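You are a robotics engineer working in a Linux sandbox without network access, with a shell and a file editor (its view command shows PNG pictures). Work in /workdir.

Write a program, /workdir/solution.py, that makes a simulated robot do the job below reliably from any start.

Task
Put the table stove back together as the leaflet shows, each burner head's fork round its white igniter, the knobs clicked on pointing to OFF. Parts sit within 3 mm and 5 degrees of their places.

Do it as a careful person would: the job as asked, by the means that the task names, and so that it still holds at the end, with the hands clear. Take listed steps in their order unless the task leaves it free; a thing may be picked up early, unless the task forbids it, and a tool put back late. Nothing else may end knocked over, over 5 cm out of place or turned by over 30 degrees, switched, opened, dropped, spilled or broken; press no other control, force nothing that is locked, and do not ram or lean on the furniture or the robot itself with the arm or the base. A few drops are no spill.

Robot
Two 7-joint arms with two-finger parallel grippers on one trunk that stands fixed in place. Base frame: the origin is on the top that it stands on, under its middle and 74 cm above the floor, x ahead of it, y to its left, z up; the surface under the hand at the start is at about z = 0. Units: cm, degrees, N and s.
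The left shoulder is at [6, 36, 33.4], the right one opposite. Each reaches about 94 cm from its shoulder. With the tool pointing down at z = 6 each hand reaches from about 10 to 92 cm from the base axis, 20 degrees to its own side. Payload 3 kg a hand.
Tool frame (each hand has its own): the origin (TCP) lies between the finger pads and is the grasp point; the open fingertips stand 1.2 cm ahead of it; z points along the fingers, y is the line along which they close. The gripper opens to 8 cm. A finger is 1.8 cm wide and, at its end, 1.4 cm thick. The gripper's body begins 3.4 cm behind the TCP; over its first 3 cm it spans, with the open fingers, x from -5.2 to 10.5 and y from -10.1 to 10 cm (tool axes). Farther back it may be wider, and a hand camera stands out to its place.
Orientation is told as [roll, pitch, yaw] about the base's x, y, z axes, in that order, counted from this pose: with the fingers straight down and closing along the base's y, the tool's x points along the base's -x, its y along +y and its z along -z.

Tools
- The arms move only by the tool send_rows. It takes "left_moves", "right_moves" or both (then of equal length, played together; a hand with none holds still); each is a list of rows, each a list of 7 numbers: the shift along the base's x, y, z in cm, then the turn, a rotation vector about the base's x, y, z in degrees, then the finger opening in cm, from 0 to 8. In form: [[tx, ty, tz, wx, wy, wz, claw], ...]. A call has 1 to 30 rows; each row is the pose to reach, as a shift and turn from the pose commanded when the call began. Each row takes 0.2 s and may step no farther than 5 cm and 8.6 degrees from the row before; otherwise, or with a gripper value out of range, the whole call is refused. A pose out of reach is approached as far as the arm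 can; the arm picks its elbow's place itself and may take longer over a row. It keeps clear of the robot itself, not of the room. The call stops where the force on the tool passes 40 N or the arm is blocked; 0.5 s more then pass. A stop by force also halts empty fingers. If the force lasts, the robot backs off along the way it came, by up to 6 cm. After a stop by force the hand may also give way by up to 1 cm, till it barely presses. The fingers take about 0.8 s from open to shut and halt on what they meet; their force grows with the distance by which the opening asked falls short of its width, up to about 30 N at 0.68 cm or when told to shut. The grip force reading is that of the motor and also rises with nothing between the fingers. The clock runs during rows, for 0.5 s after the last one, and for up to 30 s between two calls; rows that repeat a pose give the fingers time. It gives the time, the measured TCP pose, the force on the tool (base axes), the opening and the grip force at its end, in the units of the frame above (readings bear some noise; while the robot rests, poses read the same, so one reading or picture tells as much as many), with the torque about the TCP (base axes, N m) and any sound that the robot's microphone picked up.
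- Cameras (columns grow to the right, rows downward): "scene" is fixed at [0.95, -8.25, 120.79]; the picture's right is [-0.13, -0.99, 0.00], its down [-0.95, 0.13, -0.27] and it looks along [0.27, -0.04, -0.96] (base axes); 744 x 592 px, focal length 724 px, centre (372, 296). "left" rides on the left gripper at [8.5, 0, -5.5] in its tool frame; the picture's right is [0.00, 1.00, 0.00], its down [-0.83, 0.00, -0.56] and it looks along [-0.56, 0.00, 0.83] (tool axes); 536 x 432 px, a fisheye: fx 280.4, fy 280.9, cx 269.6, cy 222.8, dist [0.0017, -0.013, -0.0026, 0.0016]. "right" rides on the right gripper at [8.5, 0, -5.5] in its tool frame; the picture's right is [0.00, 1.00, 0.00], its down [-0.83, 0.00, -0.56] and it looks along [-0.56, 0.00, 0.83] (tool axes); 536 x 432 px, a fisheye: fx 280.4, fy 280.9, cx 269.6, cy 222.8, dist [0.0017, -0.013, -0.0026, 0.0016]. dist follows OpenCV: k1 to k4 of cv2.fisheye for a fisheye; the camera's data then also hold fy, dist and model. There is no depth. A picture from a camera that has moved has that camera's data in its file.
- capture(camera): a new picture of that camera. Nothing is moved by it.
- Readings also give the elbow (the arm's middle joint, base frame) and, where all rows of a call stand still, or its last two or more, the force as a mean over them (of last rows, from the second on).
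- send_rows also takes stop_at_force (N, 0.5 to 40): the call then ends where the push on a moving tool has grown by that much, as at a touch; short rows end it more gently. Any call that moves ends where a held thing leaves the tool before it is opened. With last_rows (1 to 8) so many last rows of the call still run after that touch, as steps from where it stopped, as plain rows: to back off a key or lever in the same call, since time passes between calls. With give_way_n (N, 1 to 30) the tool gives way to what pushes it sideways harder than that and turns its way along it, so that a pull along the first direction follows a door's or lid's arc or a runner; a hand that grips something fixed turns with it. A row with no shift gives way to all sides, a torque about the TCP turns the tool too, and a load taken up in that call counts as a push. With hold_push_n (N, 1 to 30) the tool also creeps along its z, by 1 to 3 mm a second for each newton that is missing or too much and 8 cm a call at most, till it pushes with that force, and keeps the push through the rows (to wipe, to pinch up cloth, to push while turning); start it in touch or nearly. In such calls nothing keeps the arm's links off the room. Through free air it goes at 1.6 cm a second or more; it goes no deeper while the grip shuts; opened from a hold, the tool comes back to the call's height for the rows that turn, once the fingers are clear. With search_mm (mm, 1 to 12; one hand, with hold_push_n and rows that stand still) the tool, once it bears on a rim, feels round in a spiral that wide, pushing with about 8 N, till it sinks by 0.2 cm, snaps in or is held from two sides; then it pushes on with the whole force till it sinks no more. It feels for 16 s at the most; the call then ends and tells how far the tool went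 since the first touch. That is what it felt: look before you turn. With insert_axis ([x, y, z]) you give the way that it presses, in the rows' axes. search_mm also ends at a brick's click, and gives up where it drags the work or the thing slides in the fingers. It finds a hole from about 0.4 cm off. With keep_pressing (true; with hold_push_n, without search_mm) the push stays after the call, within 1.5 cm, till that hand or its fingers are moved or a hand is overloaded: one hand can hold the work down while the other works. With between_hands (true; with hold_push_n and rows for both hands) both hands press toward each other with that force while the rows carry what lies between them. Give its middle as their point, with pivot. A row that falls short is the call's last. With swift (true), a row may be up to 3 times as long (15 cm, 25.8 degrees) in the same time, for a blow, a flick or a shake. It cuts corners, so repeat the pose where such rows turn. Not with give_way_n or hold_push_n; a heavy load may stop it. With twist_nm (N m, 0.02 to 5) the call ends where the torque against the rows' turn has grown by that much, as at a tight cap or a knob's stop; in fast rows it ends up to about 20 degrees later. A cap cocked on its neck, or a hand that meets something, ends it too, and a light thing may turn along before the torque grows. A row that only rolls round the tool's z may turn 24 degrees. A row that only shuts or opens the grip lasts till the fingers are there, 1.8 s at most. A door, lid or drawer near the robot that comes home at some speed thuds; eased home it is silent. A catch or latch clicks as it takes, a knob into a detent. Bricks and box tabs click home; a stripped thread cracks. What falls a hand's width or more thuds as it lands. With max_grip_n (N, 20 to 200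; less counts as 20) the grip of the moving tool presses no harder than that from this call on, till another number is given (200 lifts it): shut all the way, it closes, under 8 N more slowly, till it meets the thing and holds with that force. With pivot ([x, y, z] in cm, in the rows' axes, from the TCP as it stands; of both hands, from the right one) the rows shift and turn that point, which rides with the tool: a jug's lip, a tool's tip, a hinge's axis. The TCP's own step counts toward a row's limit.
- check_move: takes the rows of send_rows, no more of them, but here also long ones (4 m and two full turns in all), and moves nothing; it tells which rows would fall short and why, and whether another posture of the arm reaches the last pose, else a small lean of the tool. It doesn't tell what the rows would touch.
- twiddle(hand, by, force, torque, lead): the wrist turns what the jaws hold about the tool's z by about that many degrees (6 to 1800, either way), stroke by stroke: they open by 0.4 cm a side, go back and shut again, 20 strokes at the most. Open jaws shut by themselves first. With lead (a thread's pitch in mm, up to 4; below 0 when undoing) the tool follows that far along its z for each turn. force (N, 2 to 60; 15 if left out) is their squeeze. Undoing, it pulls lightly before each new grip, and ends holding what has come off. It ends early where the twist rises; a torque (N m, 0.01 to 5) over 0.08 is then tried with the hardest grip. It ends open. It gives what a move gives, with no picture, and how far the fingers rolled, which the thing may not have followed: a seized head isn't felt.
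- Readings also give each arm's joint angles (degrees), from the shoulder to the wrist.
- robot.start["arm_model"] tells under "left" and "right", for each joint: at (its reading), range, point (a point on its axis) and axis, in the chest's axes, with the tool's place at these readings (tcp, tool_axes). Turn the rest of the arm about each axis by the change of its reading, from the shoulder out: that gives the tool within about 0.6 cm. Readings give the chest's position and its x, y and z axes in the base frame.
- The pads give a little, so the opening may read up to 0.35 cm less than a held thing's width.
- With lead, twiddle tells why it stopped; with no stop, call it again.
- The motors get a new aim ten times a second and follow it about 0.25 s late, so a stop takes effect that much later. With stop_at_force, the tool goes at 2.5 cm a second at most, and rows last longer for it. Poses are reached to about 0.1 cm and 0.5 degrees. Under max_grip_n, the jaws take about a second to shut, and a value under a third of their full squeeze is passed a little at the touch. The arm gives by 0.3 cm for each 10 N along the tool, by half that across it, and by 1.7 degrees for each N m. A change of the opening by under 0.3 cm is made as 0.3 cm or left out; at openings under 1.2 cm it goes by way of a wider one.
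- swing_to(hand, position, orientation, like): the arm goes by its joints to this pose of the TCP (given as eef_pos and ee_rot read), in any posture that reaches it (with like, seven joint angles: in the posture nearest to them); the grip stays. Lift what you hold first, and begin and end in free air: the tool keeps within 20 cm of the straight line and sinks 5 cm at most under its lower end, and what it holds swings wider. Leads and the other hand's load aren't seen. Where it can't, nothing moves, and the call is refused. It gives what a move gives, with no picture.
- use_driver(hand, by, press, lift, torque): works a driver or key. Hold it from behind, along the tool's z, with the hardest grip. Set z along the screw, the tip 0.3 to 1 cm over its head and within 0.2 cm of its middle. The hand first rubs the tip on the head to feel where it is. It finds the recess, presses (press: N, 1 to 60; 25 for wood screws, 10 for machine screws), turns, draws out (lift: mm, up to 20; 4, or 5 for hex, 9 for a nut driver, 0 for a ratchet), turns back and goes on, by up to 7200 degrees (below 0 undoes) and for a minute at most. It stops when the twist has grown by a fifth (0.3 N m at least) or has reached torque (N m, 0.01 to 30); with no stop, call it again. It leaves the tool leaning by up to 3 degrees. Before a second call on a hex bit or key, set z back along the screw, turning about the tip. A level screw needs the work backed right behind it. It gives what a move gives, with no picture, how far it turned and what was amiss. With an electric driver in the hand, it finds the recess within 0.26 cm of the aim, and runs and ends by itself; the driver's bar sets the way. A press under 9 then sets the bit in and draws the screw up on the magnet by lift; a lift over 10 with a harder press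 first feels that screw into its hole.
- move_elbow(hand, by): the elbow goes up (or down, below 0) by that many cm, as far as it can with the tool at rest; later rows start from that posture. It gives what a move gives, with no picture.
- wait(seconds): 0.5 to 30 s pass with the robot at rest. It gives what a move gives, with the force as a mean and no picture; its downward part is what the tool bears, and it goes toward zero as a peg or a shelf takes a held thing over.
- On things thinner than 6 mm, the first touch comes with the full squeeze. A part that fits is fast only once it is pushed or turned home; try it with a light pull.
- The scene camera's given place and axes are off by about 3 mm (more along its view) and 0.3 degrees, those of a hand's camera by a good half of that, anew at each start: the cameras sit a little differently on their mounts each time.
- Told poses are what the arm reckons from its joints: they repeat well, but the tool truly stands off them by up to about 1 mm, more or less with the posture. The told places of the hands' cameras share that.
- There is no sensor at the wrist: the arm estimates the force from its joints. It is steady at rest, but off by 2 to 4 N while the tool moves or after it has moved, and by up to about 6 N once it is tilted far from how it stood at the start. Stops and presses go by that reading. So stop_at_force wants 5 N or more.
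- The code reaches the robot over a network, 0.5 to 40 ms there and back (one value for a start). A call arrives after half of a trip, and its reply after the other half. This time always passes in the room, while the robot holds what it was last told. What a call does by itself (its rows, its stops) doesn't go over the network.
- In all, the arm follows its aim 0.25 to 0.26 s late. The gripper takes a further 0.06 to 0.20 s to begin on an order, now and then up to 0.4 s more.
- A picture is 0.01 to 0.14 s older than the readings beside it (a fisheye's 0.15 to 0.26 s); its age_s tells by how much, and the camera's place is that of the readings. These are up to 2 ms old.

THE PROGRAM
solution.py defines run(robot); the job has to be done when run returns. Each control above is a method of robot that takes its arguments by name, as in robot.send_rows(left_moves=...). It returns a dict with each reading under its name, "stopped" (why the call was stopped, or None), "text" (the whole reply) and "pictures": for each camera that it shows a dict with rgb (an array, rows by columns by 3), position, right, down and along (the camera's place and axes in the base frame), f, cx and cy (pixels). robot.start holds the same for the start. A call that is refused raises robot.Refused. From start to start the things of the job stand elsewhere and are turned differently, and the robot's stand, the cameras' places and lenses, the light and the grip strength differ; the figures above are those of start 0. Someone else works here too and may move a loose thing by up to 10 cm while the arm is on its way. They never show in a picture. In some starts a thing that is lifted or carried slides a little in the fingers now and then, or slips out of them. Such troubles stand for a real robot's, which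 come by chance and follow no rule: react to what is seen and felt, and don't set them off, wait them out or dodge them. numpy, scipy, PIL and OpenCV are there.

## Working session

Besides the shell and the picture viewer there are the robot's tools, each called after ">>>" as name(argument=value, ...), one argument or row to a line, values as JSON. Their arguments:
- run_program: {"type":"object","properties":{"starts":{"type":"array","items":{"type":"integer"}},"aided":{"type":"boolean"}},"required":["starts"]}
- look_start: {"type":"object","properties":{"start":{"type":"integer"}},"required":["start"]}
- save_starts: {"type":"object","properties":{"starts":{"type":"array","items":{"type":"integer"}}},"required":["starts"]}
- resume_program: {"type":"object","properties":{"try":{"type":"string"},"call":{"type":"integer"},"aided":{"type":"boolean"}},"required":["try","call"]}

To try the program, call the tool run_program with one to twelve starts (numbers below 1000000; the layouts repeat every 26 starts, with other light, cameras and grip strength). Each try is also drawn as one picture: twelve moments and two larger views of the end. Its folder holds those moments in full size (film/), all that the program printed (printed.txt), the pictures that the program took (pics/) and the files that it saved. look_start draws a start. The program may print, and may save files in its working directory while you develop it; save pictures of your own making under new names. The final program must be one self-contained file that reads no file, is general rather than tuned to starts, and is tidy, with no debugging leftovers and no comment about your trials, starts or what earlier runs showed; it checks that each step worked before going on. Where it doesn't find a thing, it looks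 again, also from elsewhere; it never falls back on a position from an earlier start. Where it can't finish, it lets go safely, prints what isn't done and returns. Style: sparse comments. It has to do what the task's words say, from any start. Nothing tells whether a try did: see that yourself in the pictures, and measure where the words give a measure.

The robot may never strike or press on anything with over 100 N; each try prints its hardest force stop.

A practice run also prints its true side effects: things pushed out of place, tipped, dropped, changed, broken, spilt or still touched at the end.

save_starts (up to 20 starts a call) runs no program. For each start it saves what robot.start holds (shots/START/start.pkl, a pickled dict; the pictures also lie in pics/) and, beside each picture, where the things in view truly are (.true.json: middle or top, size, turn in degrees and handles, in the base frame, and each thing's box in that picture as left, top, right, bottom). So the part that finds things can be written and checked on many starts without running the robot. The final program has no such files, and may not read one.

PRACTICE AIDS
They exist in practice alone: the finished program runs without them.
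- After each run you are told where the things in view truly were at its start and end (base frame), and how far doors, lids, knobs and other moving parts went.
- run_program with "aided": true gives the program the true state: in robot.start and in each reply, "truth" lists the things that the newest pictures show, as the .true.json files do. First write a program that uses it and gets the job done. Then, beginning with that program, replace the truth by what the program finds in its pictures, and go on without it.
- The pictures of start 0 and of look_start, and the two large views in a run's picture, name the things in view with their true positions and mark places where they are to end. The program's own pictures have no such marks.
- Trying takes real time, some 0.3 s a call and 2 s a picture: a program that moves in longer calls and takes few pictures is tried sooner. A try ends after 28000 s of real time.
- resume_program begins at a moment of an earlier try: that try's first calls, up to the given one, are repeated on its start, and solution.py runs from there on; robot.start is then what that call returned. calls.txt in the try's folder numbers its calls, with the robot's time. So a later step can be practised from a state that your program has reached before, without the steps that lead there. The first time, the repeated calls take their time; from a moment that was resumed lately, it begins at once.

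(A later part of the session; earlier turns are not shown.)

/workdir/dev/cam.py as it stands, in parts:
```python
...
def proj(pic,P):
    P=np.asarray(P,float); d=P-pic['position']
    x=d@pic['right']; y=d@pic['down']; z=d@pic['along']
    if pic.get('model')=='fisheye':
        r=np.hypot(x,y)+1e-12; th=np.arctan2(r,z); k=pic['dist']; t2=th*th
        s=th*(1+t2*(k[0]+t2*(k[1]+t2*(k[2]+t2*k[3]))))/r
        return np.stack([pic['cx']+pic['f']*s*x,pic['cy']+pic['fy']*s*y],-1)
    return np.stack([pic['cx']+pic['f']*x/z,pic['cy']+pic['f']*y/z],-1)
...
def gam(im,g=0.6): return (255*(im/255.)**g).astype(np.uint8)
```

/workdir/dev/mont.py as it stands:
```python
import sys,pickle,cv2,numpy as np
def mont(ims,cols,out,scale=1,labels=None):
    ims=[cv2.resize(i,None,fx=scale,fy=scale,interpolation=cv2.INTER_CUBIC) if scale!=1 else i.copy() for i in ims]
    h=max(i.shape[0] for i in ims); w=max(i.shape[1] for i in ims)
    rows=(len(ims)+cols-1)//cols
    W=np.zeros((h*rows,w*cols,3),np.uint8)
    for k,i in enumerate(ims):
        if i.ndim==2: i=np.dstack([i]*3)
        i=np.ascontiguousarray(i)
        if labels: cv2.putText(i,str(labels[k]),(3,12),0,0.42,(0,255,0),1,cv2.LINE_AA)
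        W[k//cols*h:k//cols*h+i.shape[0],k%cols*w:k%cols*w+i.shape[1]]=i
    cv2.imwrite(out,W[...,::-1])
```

>>> run_program(
  starts=[3],
)

```text
start 3: the program ran to its end; ended at 49 s after 31 calls; force stops 0; side effects: none; picture: runs/006_start3/film.png
truly, at the start (base frame, cm): table stove middle [41.8, -8.0, 4.0], turned -90.0 degrees; large drip pan middle [12.6, 10.8, 0.7], turned 171.0 degrees; large burner head middle [27.1, 32.3, 0.9], turned -178.0 degrees; large flame crown middle [16.9, -26.1, 0.6], turned 66.0 degrees; large burner cap middle [26.9, 17.9, 0.7], turned 110.0 degrees; large pan support middle [48.5, 22.0, 2.6], turned -92.0 degrees; small drip pan middle [30.7, -39.8, 0.7], turned 11.0 degrees; small burner head middle [16.6, -43.4, 0.9], turned 19.0 degrees; small flame crown middle [14.2, -9.9, 0.6], turned 18.0 degrees; small burner cap middle [37.6, -58.5, 0.7], turned -72.0 degrees; small pan support middle [57.7, -37.7, 2.6], turned 87.0 degrees; coffee pot ring middle [24.1, -12.9, 0.6], turned -87.0 degrees; gas knob middle [25.0, -26.4, 1.4], turned -161.0 degrees; gas knob middle [41.9, -33.6, 1.4], turned -11.0 degrees; leaflet middle [67.4, -8.0, 13.3], turned -90.0 degrees
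truly, at the end (base frame, cm): table stove middle [41.8, -8.0, 4.0], turned -90.0 degrees; large drip pan middle [12.6, 10.8, 0.7], turned 171.0 degrees; large burner head middle [27.1, 32.3, 0.9], turned -178.0 degrees; large flame crown middle [16.9, -26.1, 0.6], turned 66.0 degrees; large burner cap middle [26.9, 17.9, 0.7], turned 110.0 degrees; large pan support middle [48.5, 22.0, 2.6], turned -92.0 degrees; small drip pan middle [30.7, -39.8, 0.7], turned 11.0 degrees; small burner head middle [16.6, -43.4, 0.9], turned 19.0 degrees; small flame crown middle [14.2, -9.9, 0.6], turned 18.0 degrees; small burner cap middle [37.6, -58.5, 0.7], turned -72.0 degrees; small pan support middle [57.7, -37.7, 2.6], turned 87.0 degrees; coffee pot ring middle [24.1, -12.9, 0.6], turned -87.0 degrees; gas knob middle [25.0, -26.4, 1.4], turned -161.0 degrees; gas knob middle [41.9, -33.6, 1.4], turned -11.0 degrees
 0.2 154.9   0.1  57.2 -18. ] err [ 0.8 -0.  -0.7 -0.  -0.3  0.1  0. ] perr [ 0.2  0.6 -0.1] None
right dq 21 dt 1.3 real 1.0 q [ -7.3 -30.4   0.6 161.7   0.4  48.7  83. ] err [-0.9 -0.1  1.1  0.   0.7 -0.  -0.4] perr [-0.7  0.2  0.1] None
right dq 281 dt 7.3 real 3.2 q [  -8.6   -7.8    1.2  173.4    0.7   14.4 -198. ] err [ 2.4  0.1 -2.8 -0.1 -1.1  0.1  0.8] perr [-0.6  0.  -0.2] None
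right dq 279 dt 7.2 real 3.8 q [-63.9  22.5  82.8 166.4 114.2 -24.6  82. ] err [ 1.  -1.  -0.8 -0.2  1.1  0.7 -0.6] perr [-0.4  0.3 -0.2] None
REFUSED right [ 86.1  -6.4 -64.2 174.  146.6 -10.5  75. ] it found no way there; nothing moved
REFUSED right [ 69.4  -2.7 -89.4 173.9 155.8  -6.7  39. ] it found no way there; nothing moved
[20.52, -40.56, 6.05] [-0.5, 0.1, 156.8] [-51.5   4.4  56.1 174.  134.8  -4.6  72.7] 46.6 [1.3, 0.7, -0.6]
[20.54, -40.54, 6.07] [-0.4, 0.1, 157.0] [-51.4   4.5  56.1 173.9 134.8  -4.8  72.7] 47.3 [1.4, 0.8, -0.7]
[20.54, -40.54, 6.07] [-0.4, 0.0, 157.0] [-51.4   4.5  56.1 173.9 134.8  -4.8  72.7] 48.0 [1.3, 0.7, -0.7]
[20.54, -40.54, 6.07] [-0.4, 0.1, 157.0] [-51.4   4.5  56.1 173.9 134.8  -4.8  72.7] 48.8 [1.3, 0.6, -0.8]
[20.54, -40.54, 6.07] [-0.4, 0.1, 157.0] [-51.4   4.5  56.1 173.9 134.8  -4.8  72.7] 49.5 [1.3, 0.7, -0.7]
t: 49.5
left_eef_pos: [40.02, 25.02, 29.99]
left_ee_rot: [0.1, 0.0, 0.2]
left_ft_force: [0.4, -0.8, 1.2]
left_torque: [0.1, 0.08, -0.05]
left_finger_gap: 8.0
left_grasp_force: 0.0
left_joint angles: [17.4, -32.1, 0.6, 154.9, 0.2, 57.3, 17.9]
left_elbow: [-3.41, 38.9, 64.49]
right_eef_pos: [20.54, -40.54, 6.07]
right_ee_rot: [-0.4, 0.1, 157.0]
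right_ft_force: [1.3, 0.7, -0.7]
right_torque: [-0.24, 0.22, -0.09]
right_finger_gap: 8.0
right_grasp_force: 0.1
right_joint angles: [-51.4, 4.5, 56.1, 173.9, 134.8, -4.8, 72.7]
right_elbow: [15.7, -37.2, 64.49]
right hand out of reach, approached as far as the arm can: row 1 (row 1: the arm would meet the robot's body; short by 2.6 cm and 6.0 degrees)
right joints allow a turn about the tool's z of: [0.0, 0.0]
chest position: [0.02, -0.02, 33.4]
chest axes: [[1.0, 0.0, 0.0], [0.0, 1.0, 0.0], [0.0, 0.0, 1.0]]
{'stopped': None, 'text': "right hand would fall short: row 2, 3 (row 2: the arm would meet the robot's body; short by 4.0 cm and 0.0 degrees; no clear posture reaches the last pose from here)", 'right hand would fall short': "row 2, 3 (row 2: the arm would meet the robot's body; short by 4.0 cm and 0.0 degrees; no clear posture reaches the last pose from here)", 'pictures': {}}
```

```bash
cd /workdir; cat $(ls -d runs/* | tail -1)/printed.txt | cut -c1-600
```

```text
left dq 56 dt 2.4 real 1.2 q [-24.1 -24.9   0.1 149.2   0.1  55.7 -24. ] err [-0.  -0.   0.1  0.  -0.2 -0.1  0.3] perr [-0.3  0.3  0.2] None
t: 2.4
left_eef_pos: [41.97, 20.03, 30.02]
left_ee_rot: [-0.2, 0.0, -0.1]
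left_ft_force: [0.2, -0.7, 1.1]
left_torque: [0.06, 0.16, 0.01]
left_finger_gap: 8.0
left_grasp_force: 0.2
left_joint angles: [24.1, -24.9, -0.2, 149.2, 0.1, 55.6, 23.7]
left_elbow: [0.71, 38.39, 65.5]
right_eef_pos: [41.05, -54.57, 37.4]
right_ee_rot: [0.0, 0.0, 0.1]
right_ft_force: [0.1, -0.1, 0.0]
right_torque: [0.01, 0.01, 0.01]
right_finger_gap: 8.0
right_grasp_force: 0.0
right_joint angles: [-27.8, -28.5, -0.2, 140.9, -0.1, 67.6, -27.9]
right_elbow: [-0.91, -32.4, 65.1]
chest position: [0.02, -0.02, 33.4]
chest axes: [[1.0, 0.0001, 0.0], [-0.0001, 1.0, 0.0], [0.0, 0.0, 1.0]]
left dq 2 dt 0.7 real 0.3 q [-24.1 -24.    0.1 150.1   0.1  54.  -24. ] err [ 0.1  0.  -0.  -0.1 -0.2  0.   0.3] perr [-0.   0.2  0.1] None
left dq 0 dt 0.7 real 0.3 q [-24.1 -23.9   0.1 150.2   0.1  53.6 -24. ] err [ 0.1  0.2 -0.  -0.  -0.2 -0.   0.3] perr [ 0.1  0.1 -0.5] None
left dq 13 dt 1.0 real 0.5 q [-17.  -23.4   0.1 156.1   0.   47.3 -37. ] err [-0.5 -0.2  0.5  0.2  0.1 -0.3  0. ] perr [-0.4  0.1 -0.2] None
left dq 149 dt 4.3 real 1.8 q [-52.8 -20.8  -0.8 158.8 -21.5  45.8 112. ] err [-0.4 -0.1  0.2  0.1  0.4 -0.3 -0.4] perr [-0.6 -0.1 -0. ] None
left dq 54 dt 1.9 real 0.9 q [-48.6 -45.6 -39.1 173.9 -52.3  41.2  58. ] err [ 1.3 -0.5 -1.5 -0.2 -1.4  0.7  0.9] perr [ 0.1 -0.5 -0.2] None
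left dq 41 dt 1.9 real 0.9 q [-75.5 -78.1   0.6 173.4 -16.7  53.4  31. ] err [ 0.2  0.1 -0.4 -0.  -0.3 -0.   0.1] perr [-0.2 -0.1  0.3] None
left dq 74 dt 2.8 real 1.5 q [-50.4  -4.2  -3.6 136.9 -72.9  25.9  98. ] err [-0.6  0.2  0.7 -0.1 -0.1  0.3  0.1] perr [ 0.4  0.  -0. ] None
left dq 116 dt 3.5 real 1.6 q [-18.1 -32.2   0.2 154.9   0.1  57.2 -18. ] err [ 0.9  0.1 -0.8 -0.1 -0.6  0.2  0.5] perr [0.2 0.2 0.4] None
right dq 90 dt 2.8 real 1.3 q [-27.8 -28.5  -0.2 140.9  -0.1  67.6  62.1] err [-0.1  0.   0.2  0.  -0.2  0.   0.1] perr [ 0.5  0.5 -0.3] None
left dq 116 dt 3.4 real 1.9 q [-50.4  -4.2  -3.6 136.9 -72.9  25.9  98. ] err [ 1.8  0.1 -1.8 -0.1  0.3  0.3 -0.1] perr [ 0.2 -0.1 -0.5] None
left dq 116 dt 3.4 real 1.7 q [-18.1 -32.2   0.2 154.9   0.1  57.2 -18. ] err [ 0.8 -0.  -0.7 -0.  -0.3  0.1  0. ] perr [ 0.2  0.6 -0.1] None
right dq 21 dt 1.3 real 1.0 q [ -7.3 -30.4   0.6 161.7   0.4  48.7  83. ] err [-0.9 -0.1  1.1  0.   0.7 -0.  -0.4] perr [-0.7  0.2  0.1] None
right dq 281 dt 7.3 real 3.2 q [  -8.6   -7.8    1.2  173.4    0.7   14.4 -198. ] err [ 2.4  0.1 -2.8 -0.1 -1.1  0.1  0.8] perr [-0.6  0.  -0.2] None
right dq 279 dt 7.2 real 3.8 q [-63.9  22.5  82.8 166.4 114.2 -24.6  82. ] err [ 1.  -1.  -0.8 -0.2  1.1  0.7 -0.6] perr [-0.4  0.3 -0.2] None
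REFUSED right [ 86.1  -6.4 -64.2 174.  146.6 -10.5  75. ] it found no way there; nothing moved
REFUSED right [ 69.4  -2.7 -89.4 173.9 155.8  -6.7  39. ] it found no way there; nothing moved
[20.52, -40.56, 6.05] [-0.5, 0.1, 156.8] [-51.5   4.4  56.1 174.  134.8  -4.6  72.7] 46.6 [1.3, 0.7, -0.6]
[20.54, -40.54, 6.07] [-0.4, 0.1, 157.0] [-51.4   4.5  56.1 173.9 134.8  -4.8  72.7] 47.3 [1.4, 0.8, -0.7]
[20.54, -40.54, 6.07] [-0.4, 0.0, 157.0] [-51.4   4.5  56.1 173.9 134.8  -4.8  72.7] 48.0 [1.3, 0.7, -0.7]
[20.54, -40.54, 6.07] [-0.4, 0.1, 157.0] [-51.4   4.5  56.1 173.9 134.8  -4.8  72.7] 48.8 [1.3, 0.6, -0.8]
[20.54, -40.54, 6.07] [-0.4, 0.1, 157.0] [-51.4   4.5  56.1 173.9 134.8  -4.8  72.7] 49.5 [1.3, 0.7, -0.7]
t: 49.5
left_eef_pos: [40.02, 25.02, 29.99]
left_ee_rot: [0.1, 0.0, 0.2]
left_ft_force: [0.4, -0.8, 1.2]
left_torque: [0.1, 0.08, -0.05]
left_finger_gap: 8.0
left_grasp_force: 0.0
left_joint angles: [17.4, -32.1, 0.6, 154.9, 0.2, 57.3, 17.9]
left_elbow: [-3.41, 38.9, 64.49]
right_eef_pos: [20.54, -40.54, 6.07]
right_ee_rot: [-0.4, 0.1, 157.0]
right_ft_force: [1.3, 0.7, -0.7]
right_torque: [-0.24, 0.22, -0.09]
right_finger_gap: 8.0
right_grasp_force: 0.1
right_joint angles: [-51.4, 4.5, 56.1, 173.9, 134.8, -4.8, 72.7]
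right_elbow: [15.7, -37.2, 64.49]
right hand out of reach, approached as far as the arm can: row 1 (row 1: the arm would meet the robot's body; short by 2.6 cm and 6.0 degrees)
right joints allow a turn about the tool's z of: [0.0, 0.0]
chest position: [0.02, -0.02, 33.4]
chest axes: [[1.0, 0.0, 0.0], [0.0, 1.0, 0.0], [0.0, 0.0, 1.0]]
{'stopped': None, 'text': "right hand would fall short: row 2, 3 (row 2: the arm would meet the robot's body; short by 4.0 cm and 0.0 degrees; no clear posture reaches the last pose from here)", 'right hand would fall short': "row 2, 3 (row 2: the arm would meet the robot's body; short by 4.0 cm and 0.0 degrees; no clear posture reaches the last pose from here)", 'pictures': {}}
```

```bash
cd /workdir; python3 -c "
import sys; sys.path.insert(0,'dev')
from mont import *; from cam import *
L=pickle.load(open('runs/006_start3/log.pkl','rb'))
ims=[gam(l['pic']['rgb'][::-1,::-1],.7) if l['cam']!='scene' else l['pic']['rgb'][160:,208:] for l in L]
mont(ims,4,'/tmp/a.png',1,[l['tag'] for l in L])
"
```

```text
(no output)
```

View /tmp/a.png

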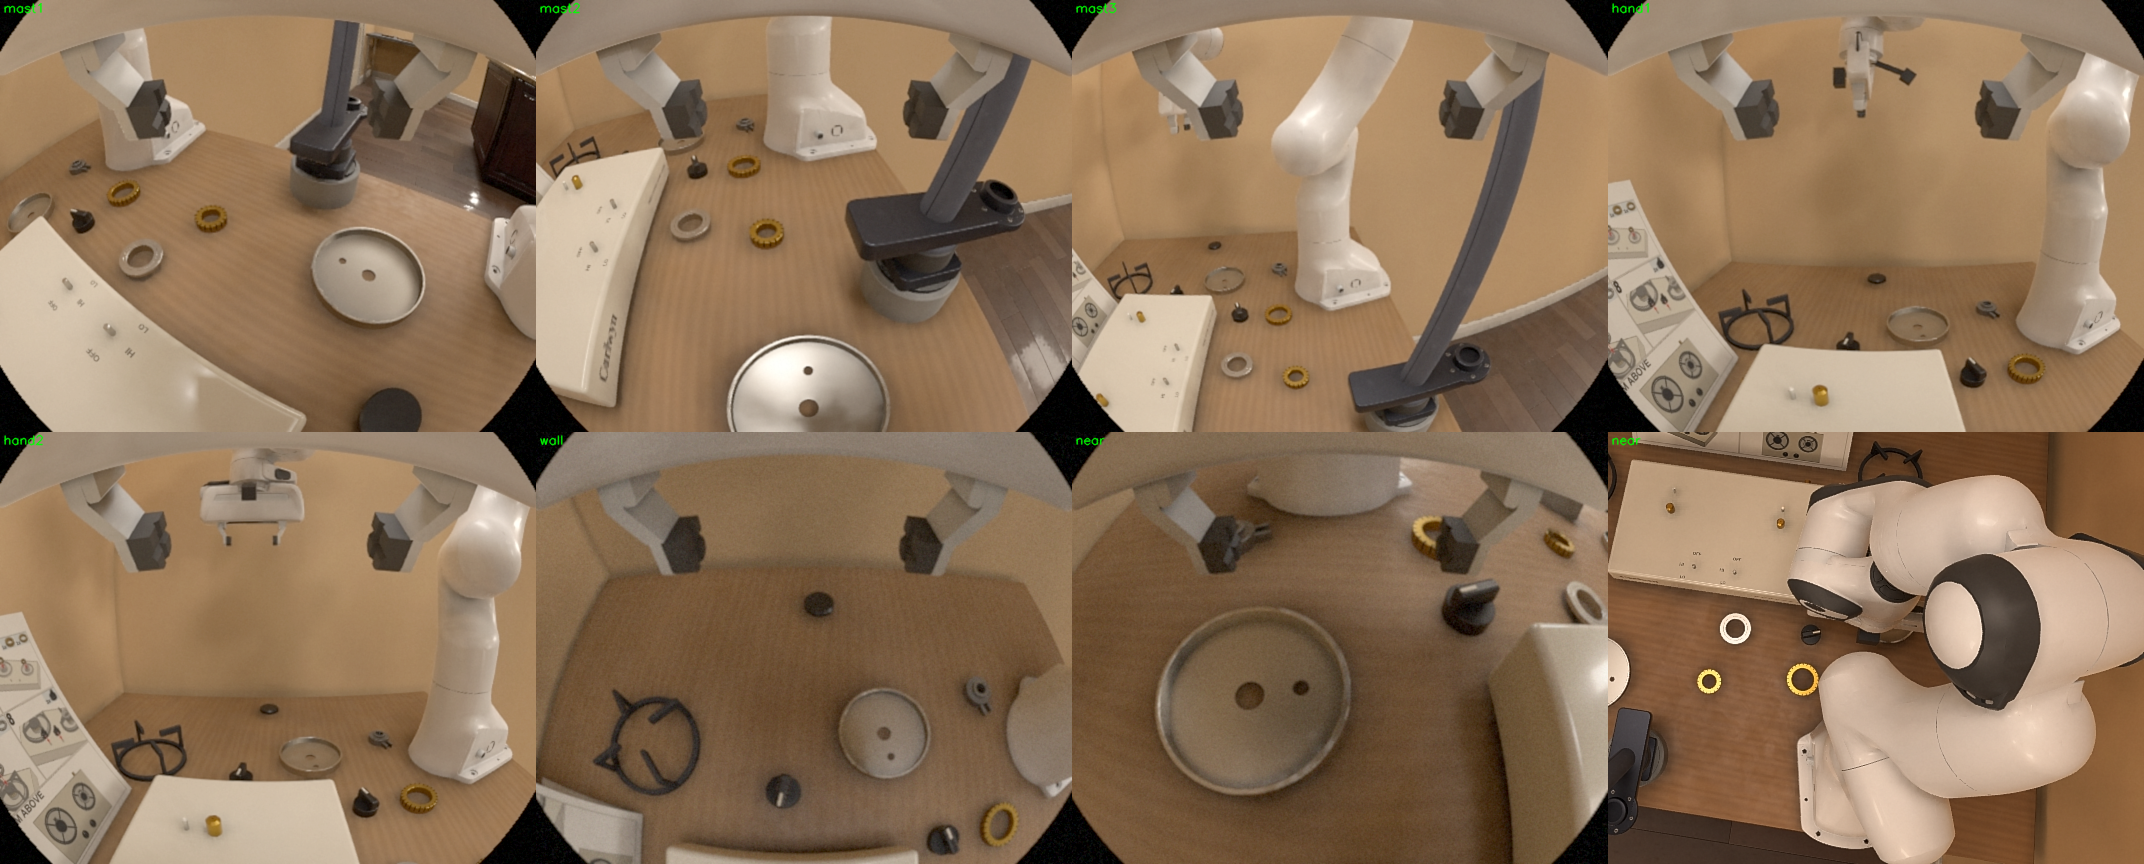

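```bash
cd /workdir; cat >> dev/cam.py <<'EOF'
def plane(pic,o,a,b,ra,rb,res,grid=None):
    A=np.arange(ra[0],ra[1],res); B=np.arange(rb[1],rb[0],-res)
    P=np.array(o,float)+A[None,:,None]*np.array(a)+B[:,None,None]*np.array(b)
    uv=proj(pic,P).astype(np.float32)
    im=gam(cv2.remap(pic['rgb'],uv[...,0],uv[...,1],cv2.INTER_CUBIC),.7)
    if grid:
        ov=im.copy()
        for v in np.arange(np.ceil(ra[0]/grid)*grid,ra[1],grid):
            x=int(round((v-ra[0])/res)); cv2.line(ov,(x,0),(x,len(B)),(0,255,255),1); cv2.putText(im,'%g'%v,(x+1,len(B)-3),0,0.35,(0,255,0))
        for v in np.arange(np.ceil(rb[0]/grid)*grid,rb[1],grid):
            y=int(round((rb[1]-v)/res)); cv2.line(ov,(0,y),(len(A),y),(0,255,255),1); cv2.putText(im,'%g'%v,(1,y-1),0,0.35,(0,255,0))
        im=cv2.addWeighted(im,.72,ov,.28,0)
    return im
EOF
python3 -c "
import sys; sys.path.insert(0,'dev')
from mont import *; from cam import *; from kin0 import *
L=pickle.load(open('runs/006_start3/log.pkl','rb'))
ims=[plane(L[1]['pic'],(0,2.5,0),(1,0,0),(0,0,1),(-15,15),(-2,38),.06,5),plane(L[2]['pic'],(0,0,0),(1,0,0),(0,0,1),(-30,20),(-2,65),.1,5)]
p=np.array(L[3]['read']['right_eef_pos'])
ims.append(plane(L[3]['pic'],p,(1,0,0),(0,0,1),(-15,12),(-3,28),.05,2))
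ims.append(plane(L[4]['pic'],p,(1,0,0),(0,0,1),(-13,13),(-3,28),.05,2))
ims.append(plane(L[3]['pic'],(6,-36,0),(1,0,0),(0,0,1),(-18,15),(-3,60),.1,5))
ims.append(plane(L[2]['pic'],(6,-36,0),(1,0,0),(0,0,1),(-18,15),(-3,60),.1,5))
W=np.zeros((680,sum(i.shape[1] for i in ims),3),np.uint8); x=0
for i in ims: W[:i.shape[0],x:x+i.shape[1]]=i; x+=i.shape[1]
cv2.imwrite('/tmp/a.png',W[...,::-1])
"
```

```text
(no output)
```

View /tmp/a.png

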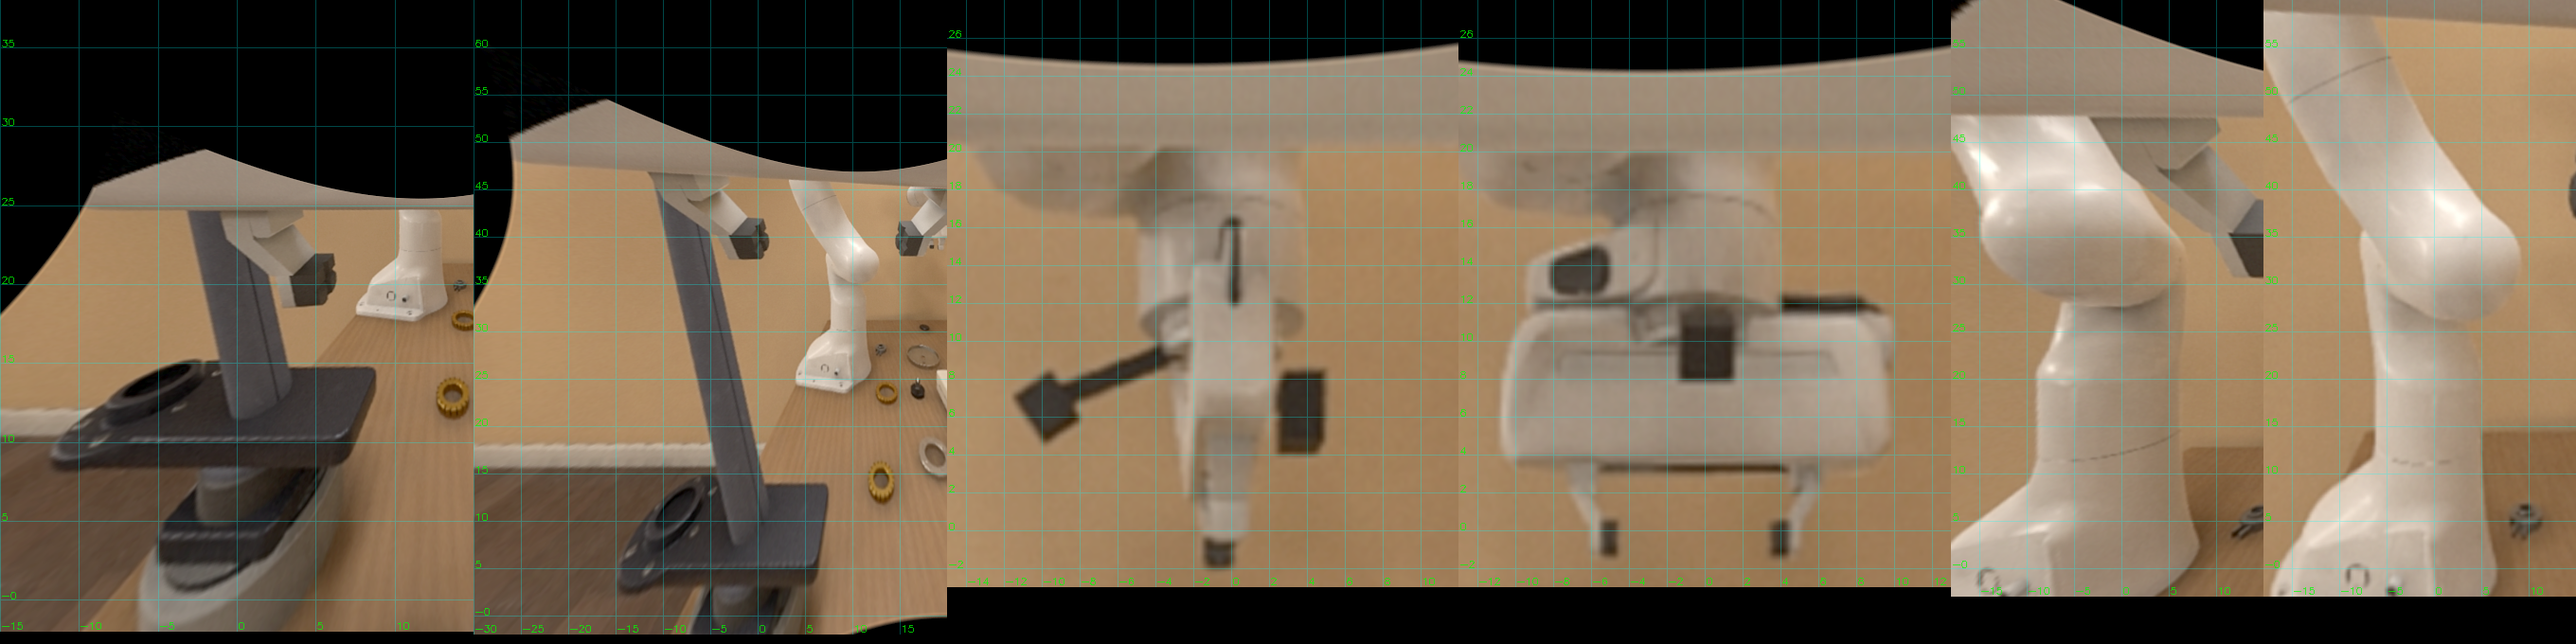

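```bash
cd /workdir; python3 -c "
import sys; sys.path.insert(0,'dev')
from mont import *; from cam import *; from kin0 import *
from scipy.optimize import least_squares
np.set_printoptions(precision=3,suppress=True)
L=pickle.load(open('runs/004_start1/log.pkl','rb'))
# jet orifice: dark dot inside yellow
obs=[]
for l in L[9:18]+L[:1]:
    pic=l['pic']; im=pic['rgb'].astype(float)
    for j,P in enumerate(([44.3,12,8],[44.3,-8,8])):
        u=proj(pic,P)
        if not(20<u[0]<516 and 20<u[1]<380): continue
        x,y=np.round(u).astype(int); w=im[y-18:y+19,x-18:x+19]
        g=w[...,0]; d=cv2.GaussianBlur(g,(0,0),2.5)-cv2.GaussianBlur(g,(0,0),.9)
        yel=cv2.erode(((w[...,0]-w[...,2])/(w[...,0]+1)>.6).astype(np.uint8),np.ones((7,7)))
        d2=d*yel; k=np.unravel_index(d2.argmax(),d.shape)
        if d2.max()<2: continue
        a=d[k[0],k[1]-1:k[1]+2]; b=d[k[0]-1:k[0]+2,k[1]]
        uv=np.array([x-18+k[1]+.5*(a[0]-a[2])/(a[0]-2*a[1]+a[2]),y-18+k[0]+.5*(b[0]-b[2])/(b[0]-2*b[1]+b[2])])
        obs.append((l,j,uv)); print(l['tag'],j,uv,round(d2.max(),1),onz(pic,uv,8))
def fix(pic,c):
    A=np.array([pic['right'],pic['down'],pic['along']]); p=dict(pic); p['position']=pic['position']+c[:3]@A
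    p['right'],p['down'],p['along']=Rot.from_rotvec(c[3:6],degrees=True).as_matrix().T@A; return p
def res(x):
    return np.concatenate([(proj(fix(l['pic'],x),x[6+3*j:9+3*j])-uv)/.4 for l,j,uv in obs]+[x[:3]/.15,x[3:6]/.2])
r=least_squares(res,np.r_[np.zeros(6),44,12,8,44,-8,8],loss='soft_l1'); print(r.x,r.fun)
P={l['tag']:fix(l['pic'],r.x) for l in L}
ims=[plane(P['stove3_9.5_45'],(41.8,r.x[7],0),(1,0,0),(0,0,1),(0,8),(3.5,9.5),.0125,.5)]
ims=[plane(P['stove3_9.5_45'],(r.x[6],2,0),(0,-1,0),(0,0,1),(-12,-8),(3.5,9.5),.01,.5),plane(P['stove3_9.5_45'],(r.x[6]+3.4,2,0),(0,-1,0),(0,0,1),(-12,-8),(3.5,9.5),.01,.5),
 plane(P['stove3_9.5_10'],(41.8,2,7.5),(0,-1,0),(1,0,0),(-12,-8),(1,7),.01,.5),plane(P['stove3_-9.5_10'],(41.8,2,7.5),(0,-1,0),(1,0,0),(8,12),(1,7),.01,.5),
 plane(P['stove-8_0_10'],(41.8,2,6.7),(0,-1,0),(1,0,0),(1,5),(-11,-5),.01,.5)]
mont(ims,5,'/tmp/a.png')
ims=[plane(P[t],(41.8,2,5.5),(0,-1,0),(1,0,0),(-20,20),(-13,13),.04,2) for t in ('stove','stove-8_0_45')]
mont(ims,2,'/tmp/b.png')
"
```

```text
Traceback (most recent call last):
  File "<string>", line 20, in <module>
    uv=np.array([x-18+k[1]+.5*(a[0]-a[2])/(a[0]-2*a[1]+a[2]),y-18+k[0]+.5*(b[0]-b[2])/(b[0]-2*b[1]+b[2])])
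                                                                           ~^^^
IndexError: index 0 is out of bounds for axis 0 with size 0
```

View /tmp/a.png

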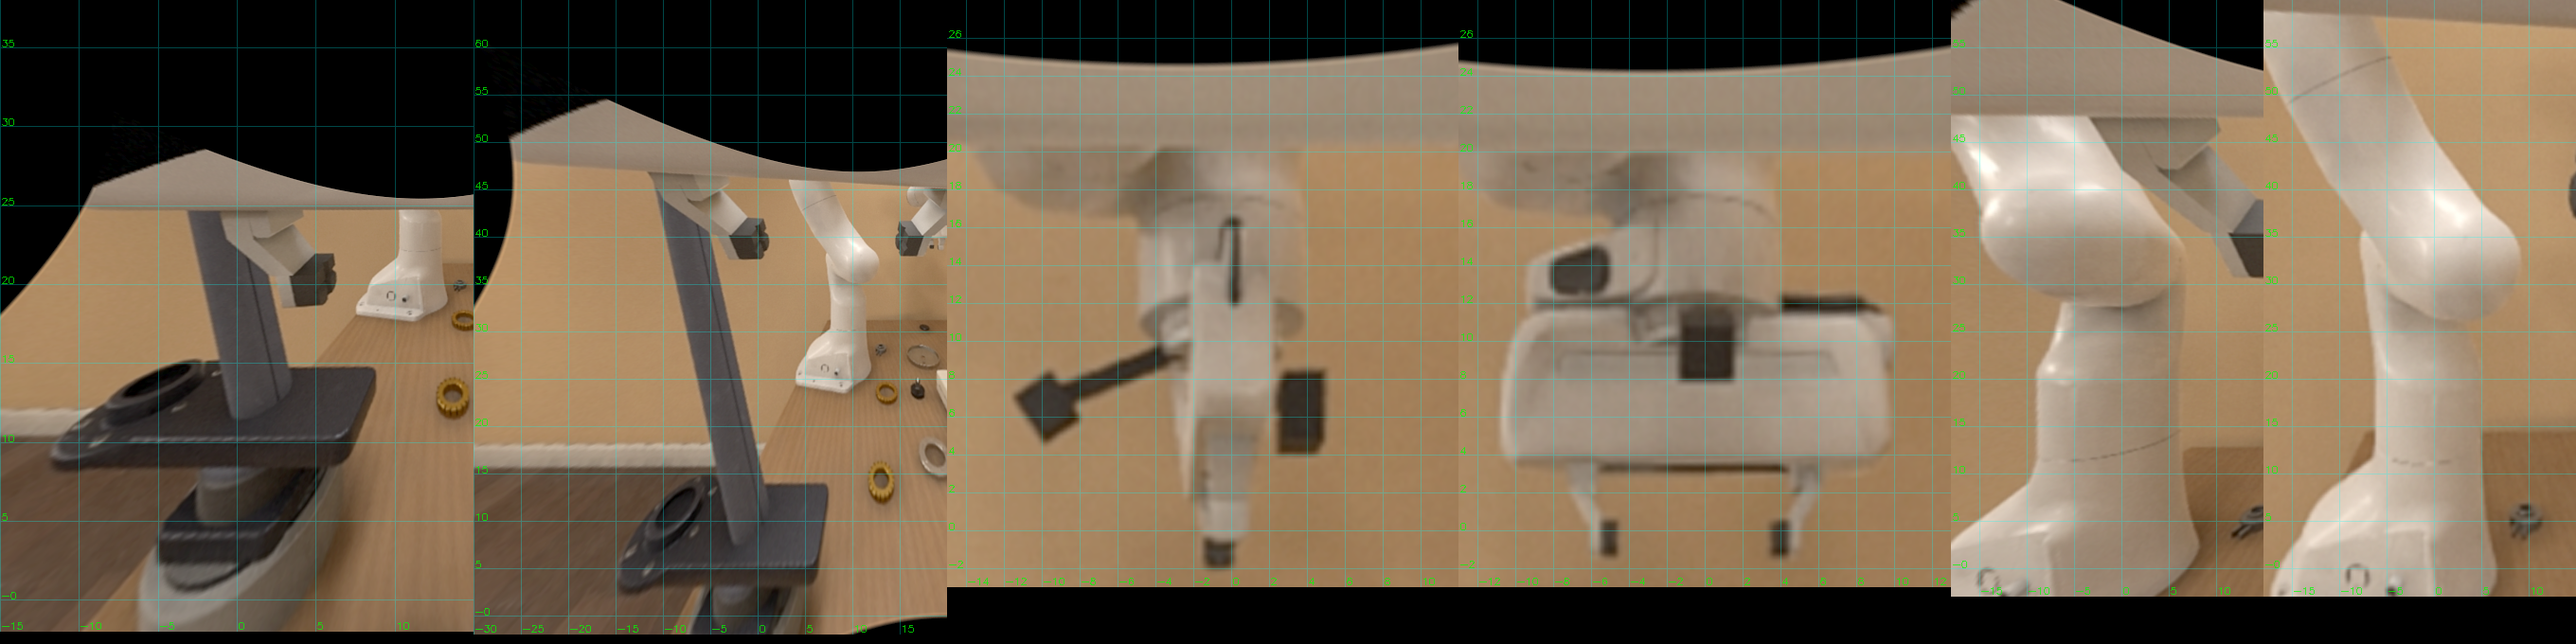

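View /tmp/b.png

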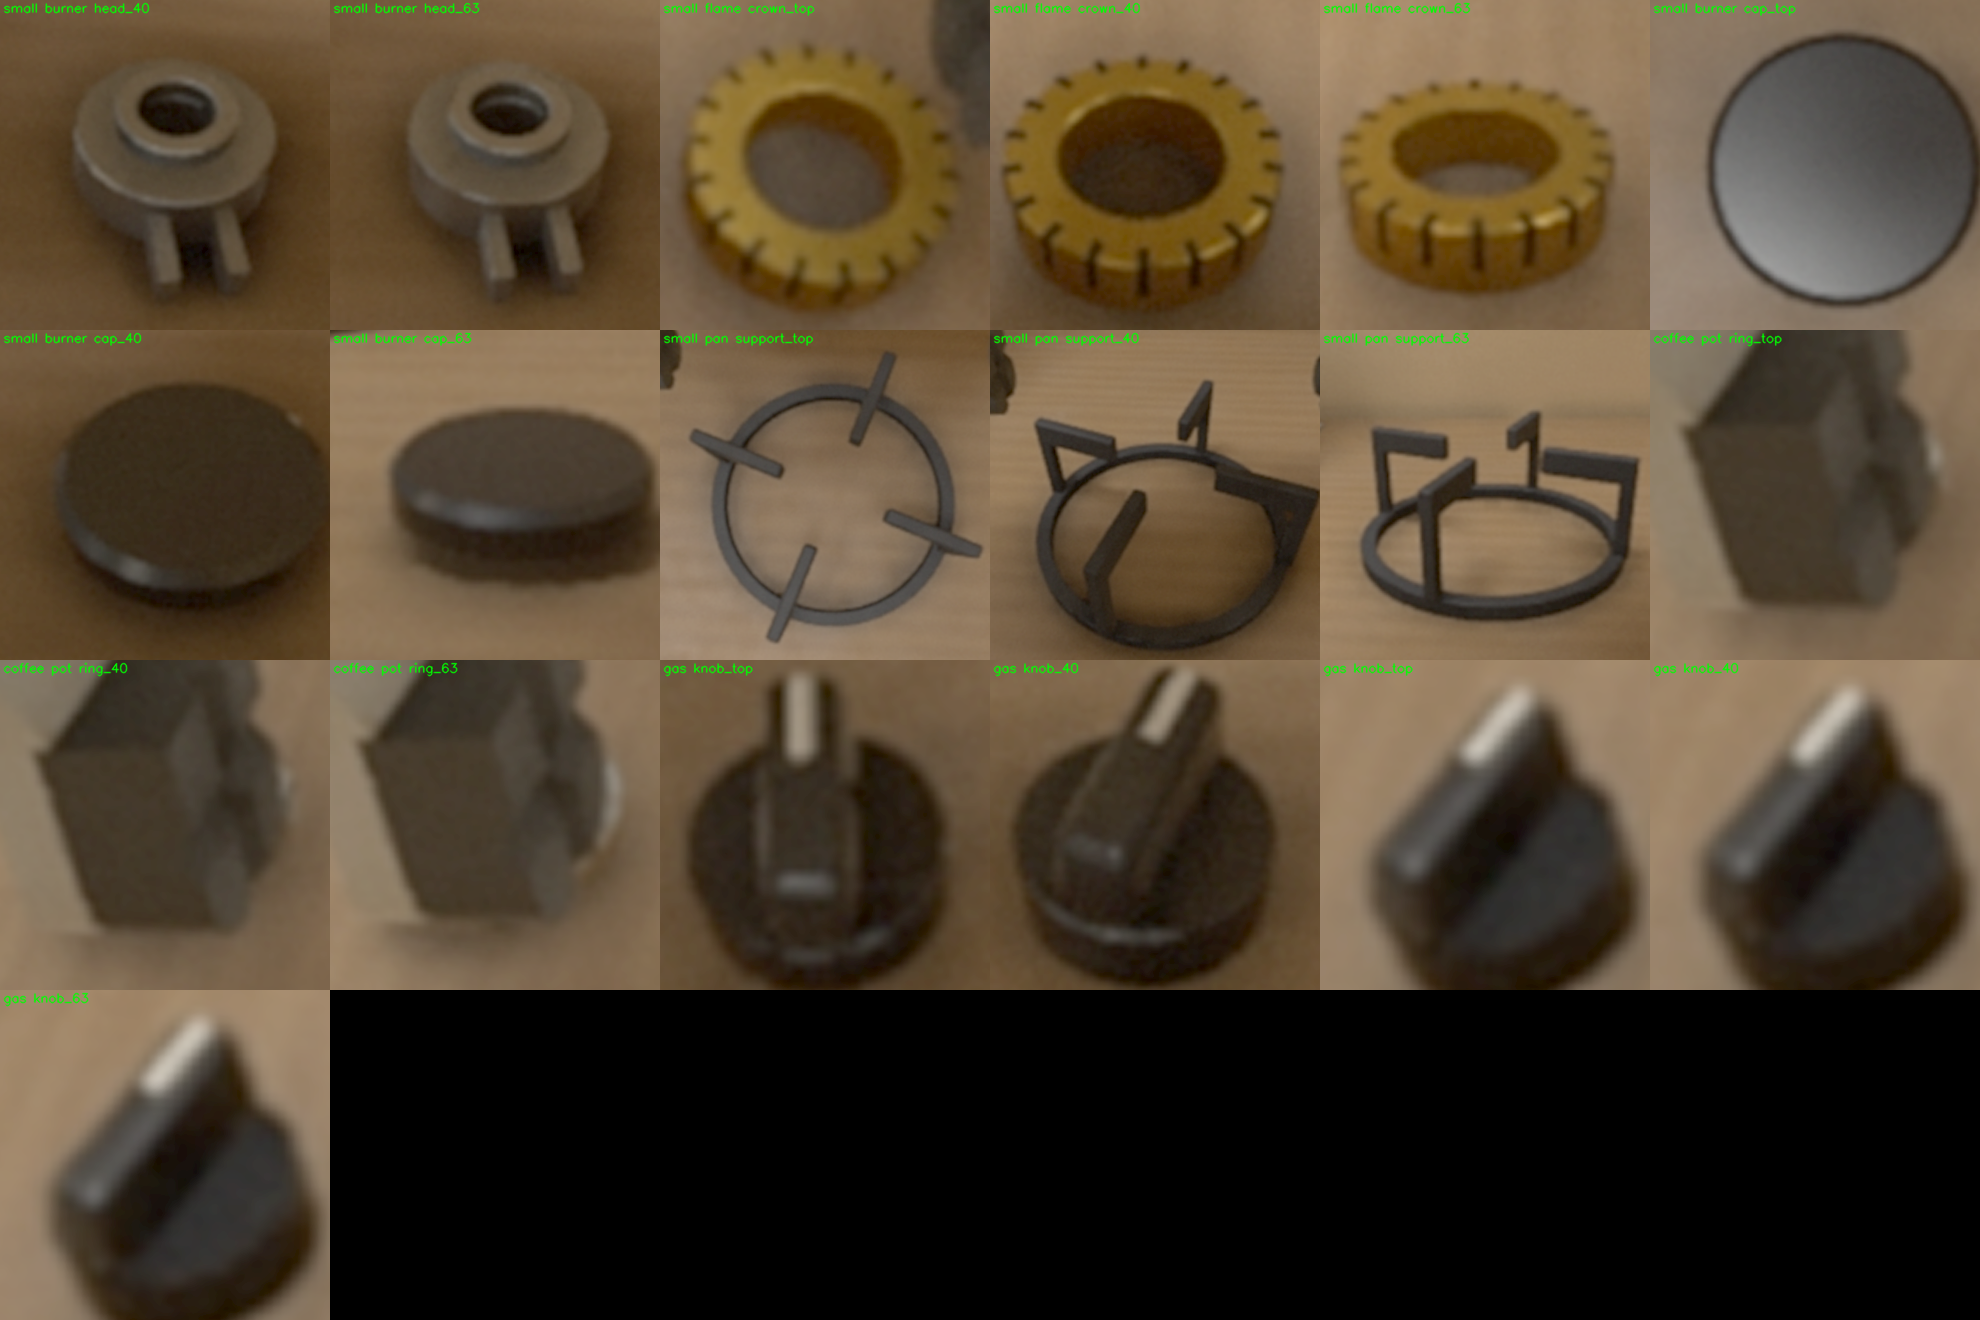

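```bash
cd /workdir; rm -f /tmp/a.png /tmp/b.png; cat > /tmp/t.py <<'EOF'
import sys; sys.path.insert(0,'dev')
from mont import *; from cam import *; from kin0 import *
from scipy.optimize import least_squares
np.set_printoptions(precision=3,suppress=True)
L=pickle.load(open('runs/004_start1/log.pkl','rb'))
obs=[]
for l in L[11:18]+L[:1]:
    pic=l['pic']; im=pic['rgb'].astype(float)
    for j,P in enumerate(([44.3,12,8],[44.3,-8,8])):
        u=proj(pic,P)
        if not(30<u[0]<506 and 30<u[1]<280): continue
        x,y=np.round(u).astype(int); w=im[y-25:y+26,x-25:x+26]
        g=w[...,0]; d=cv2.GaussianBlur(g,(0,0),2.5)-cv2.GaussianBlur(g,(0,0),.9)
        yel=cv2.erode(((w[...,0]-w[...,2])/(w[...,0]+1)>.6).astype(np.uint8),np.ones((9,9)),borderValue=0)
        d2=d*yel; k=np.unravel_index(d2.argmax(),d.shape)
        if d2.max()<2: continue
        a=d[k[0],k[1]-1:k[1]+2]; b=d[k[0]-1:k[0]+2,k[1]]
        uv=np.array([x-25+k[1]+.5*(a[0]-a[2])/(a[0]-2*a[1]+a[2]),y-25+k[0]+.5*(b[0]-b[2])/(b[0]-2*b[1]+b[2])])
        obs.append((l,j,uv)); print(l['tag'],j,uv,round(d2.max(),1),onz(pic,uv,8))
def fix(pic,c):
    A=np.array([pic['right'],pic['down'],pic['along']]); p=dict(pic); p['position']=pic['position']+c[:3]@A
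    p['right'],p['down'],p['along']=Rot.from_rotvec(c[3:6],degrees=True).as_matrix().T@A; return p
def res(x):
    return np.concatenate([(proj(fix(l['pic'],x),x[6+3*j:9+3*j])-uv)/.4 for l,j,uv in obs]+[x[:3]/.15,x[3:6]/.2])
r=least_squares(res,np.r_[np.zeros(6),44,12,8,44,-8,8],loss='soft_l1'); print(r.x,r.fun)
P={l['tag']:fix(l['pic'],r.x) for l in L}
ims=[plane(P['stove3_9.5_45'],(r.x[6],2,0),(0,-1,0),(0,0,1),(-12,-8),(3.5,9.5),.012,.5),plane(P['stove3_9.5_45'],(r.x[6]+3.4,2,0),(0,-1,0),(0,0,1),(-12,-8),(3.5,9.5),.012,.5),
 plane(P['stove3_9.5_10'],(41.8,2,7.5),(0,-1,0),(1,0,0),(-12,-8),(0,6),.012,.5),plane(P['stove3_-9.5_10'],(41.8,2,7.5),(0,-1,0),(1,0,0),(8,12),(0,6),.012,.5),
 plane(P['stove-8_0_10'],(41.8,2,6.7),(0,-1,0),(1,0,0),(1,5),(-11,-5),.012,.5)]
mont(ims,5,'/tmp/a.png')
ims=[plane(P[t],(41.8,2,5.5),(0,-1,0),(1,0,0),(-20,20),(-13,13),.05,2) for t in ('stove','stove-8_0_45')]
mont(ims,2,'/tmp/b.png')
A=cv2.imread('/tmp/a.png');B=cv2.imread('/tmp/b.png'); cv2.imwrite('/tmp/a.png',np.vstack([A[:,:1600],B]))
EOF
python3 /tmp/t.py
```

```text
stove3_9.5_45 0 [275.703 210.689] 17.6 [42.998 11.818  8.   ]
stove3_-9.5_45 1 [252.205 207.754] 16.8 [43.    -8.211  8.   ]
[ 0.     0.     0.    -0.     0.    -0.    43.48  11.836  7.472 43.46
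 -8.255  7.488] [ 0.  0.  0.  0.  0.  0.  0. -0.  0. -0.]
```

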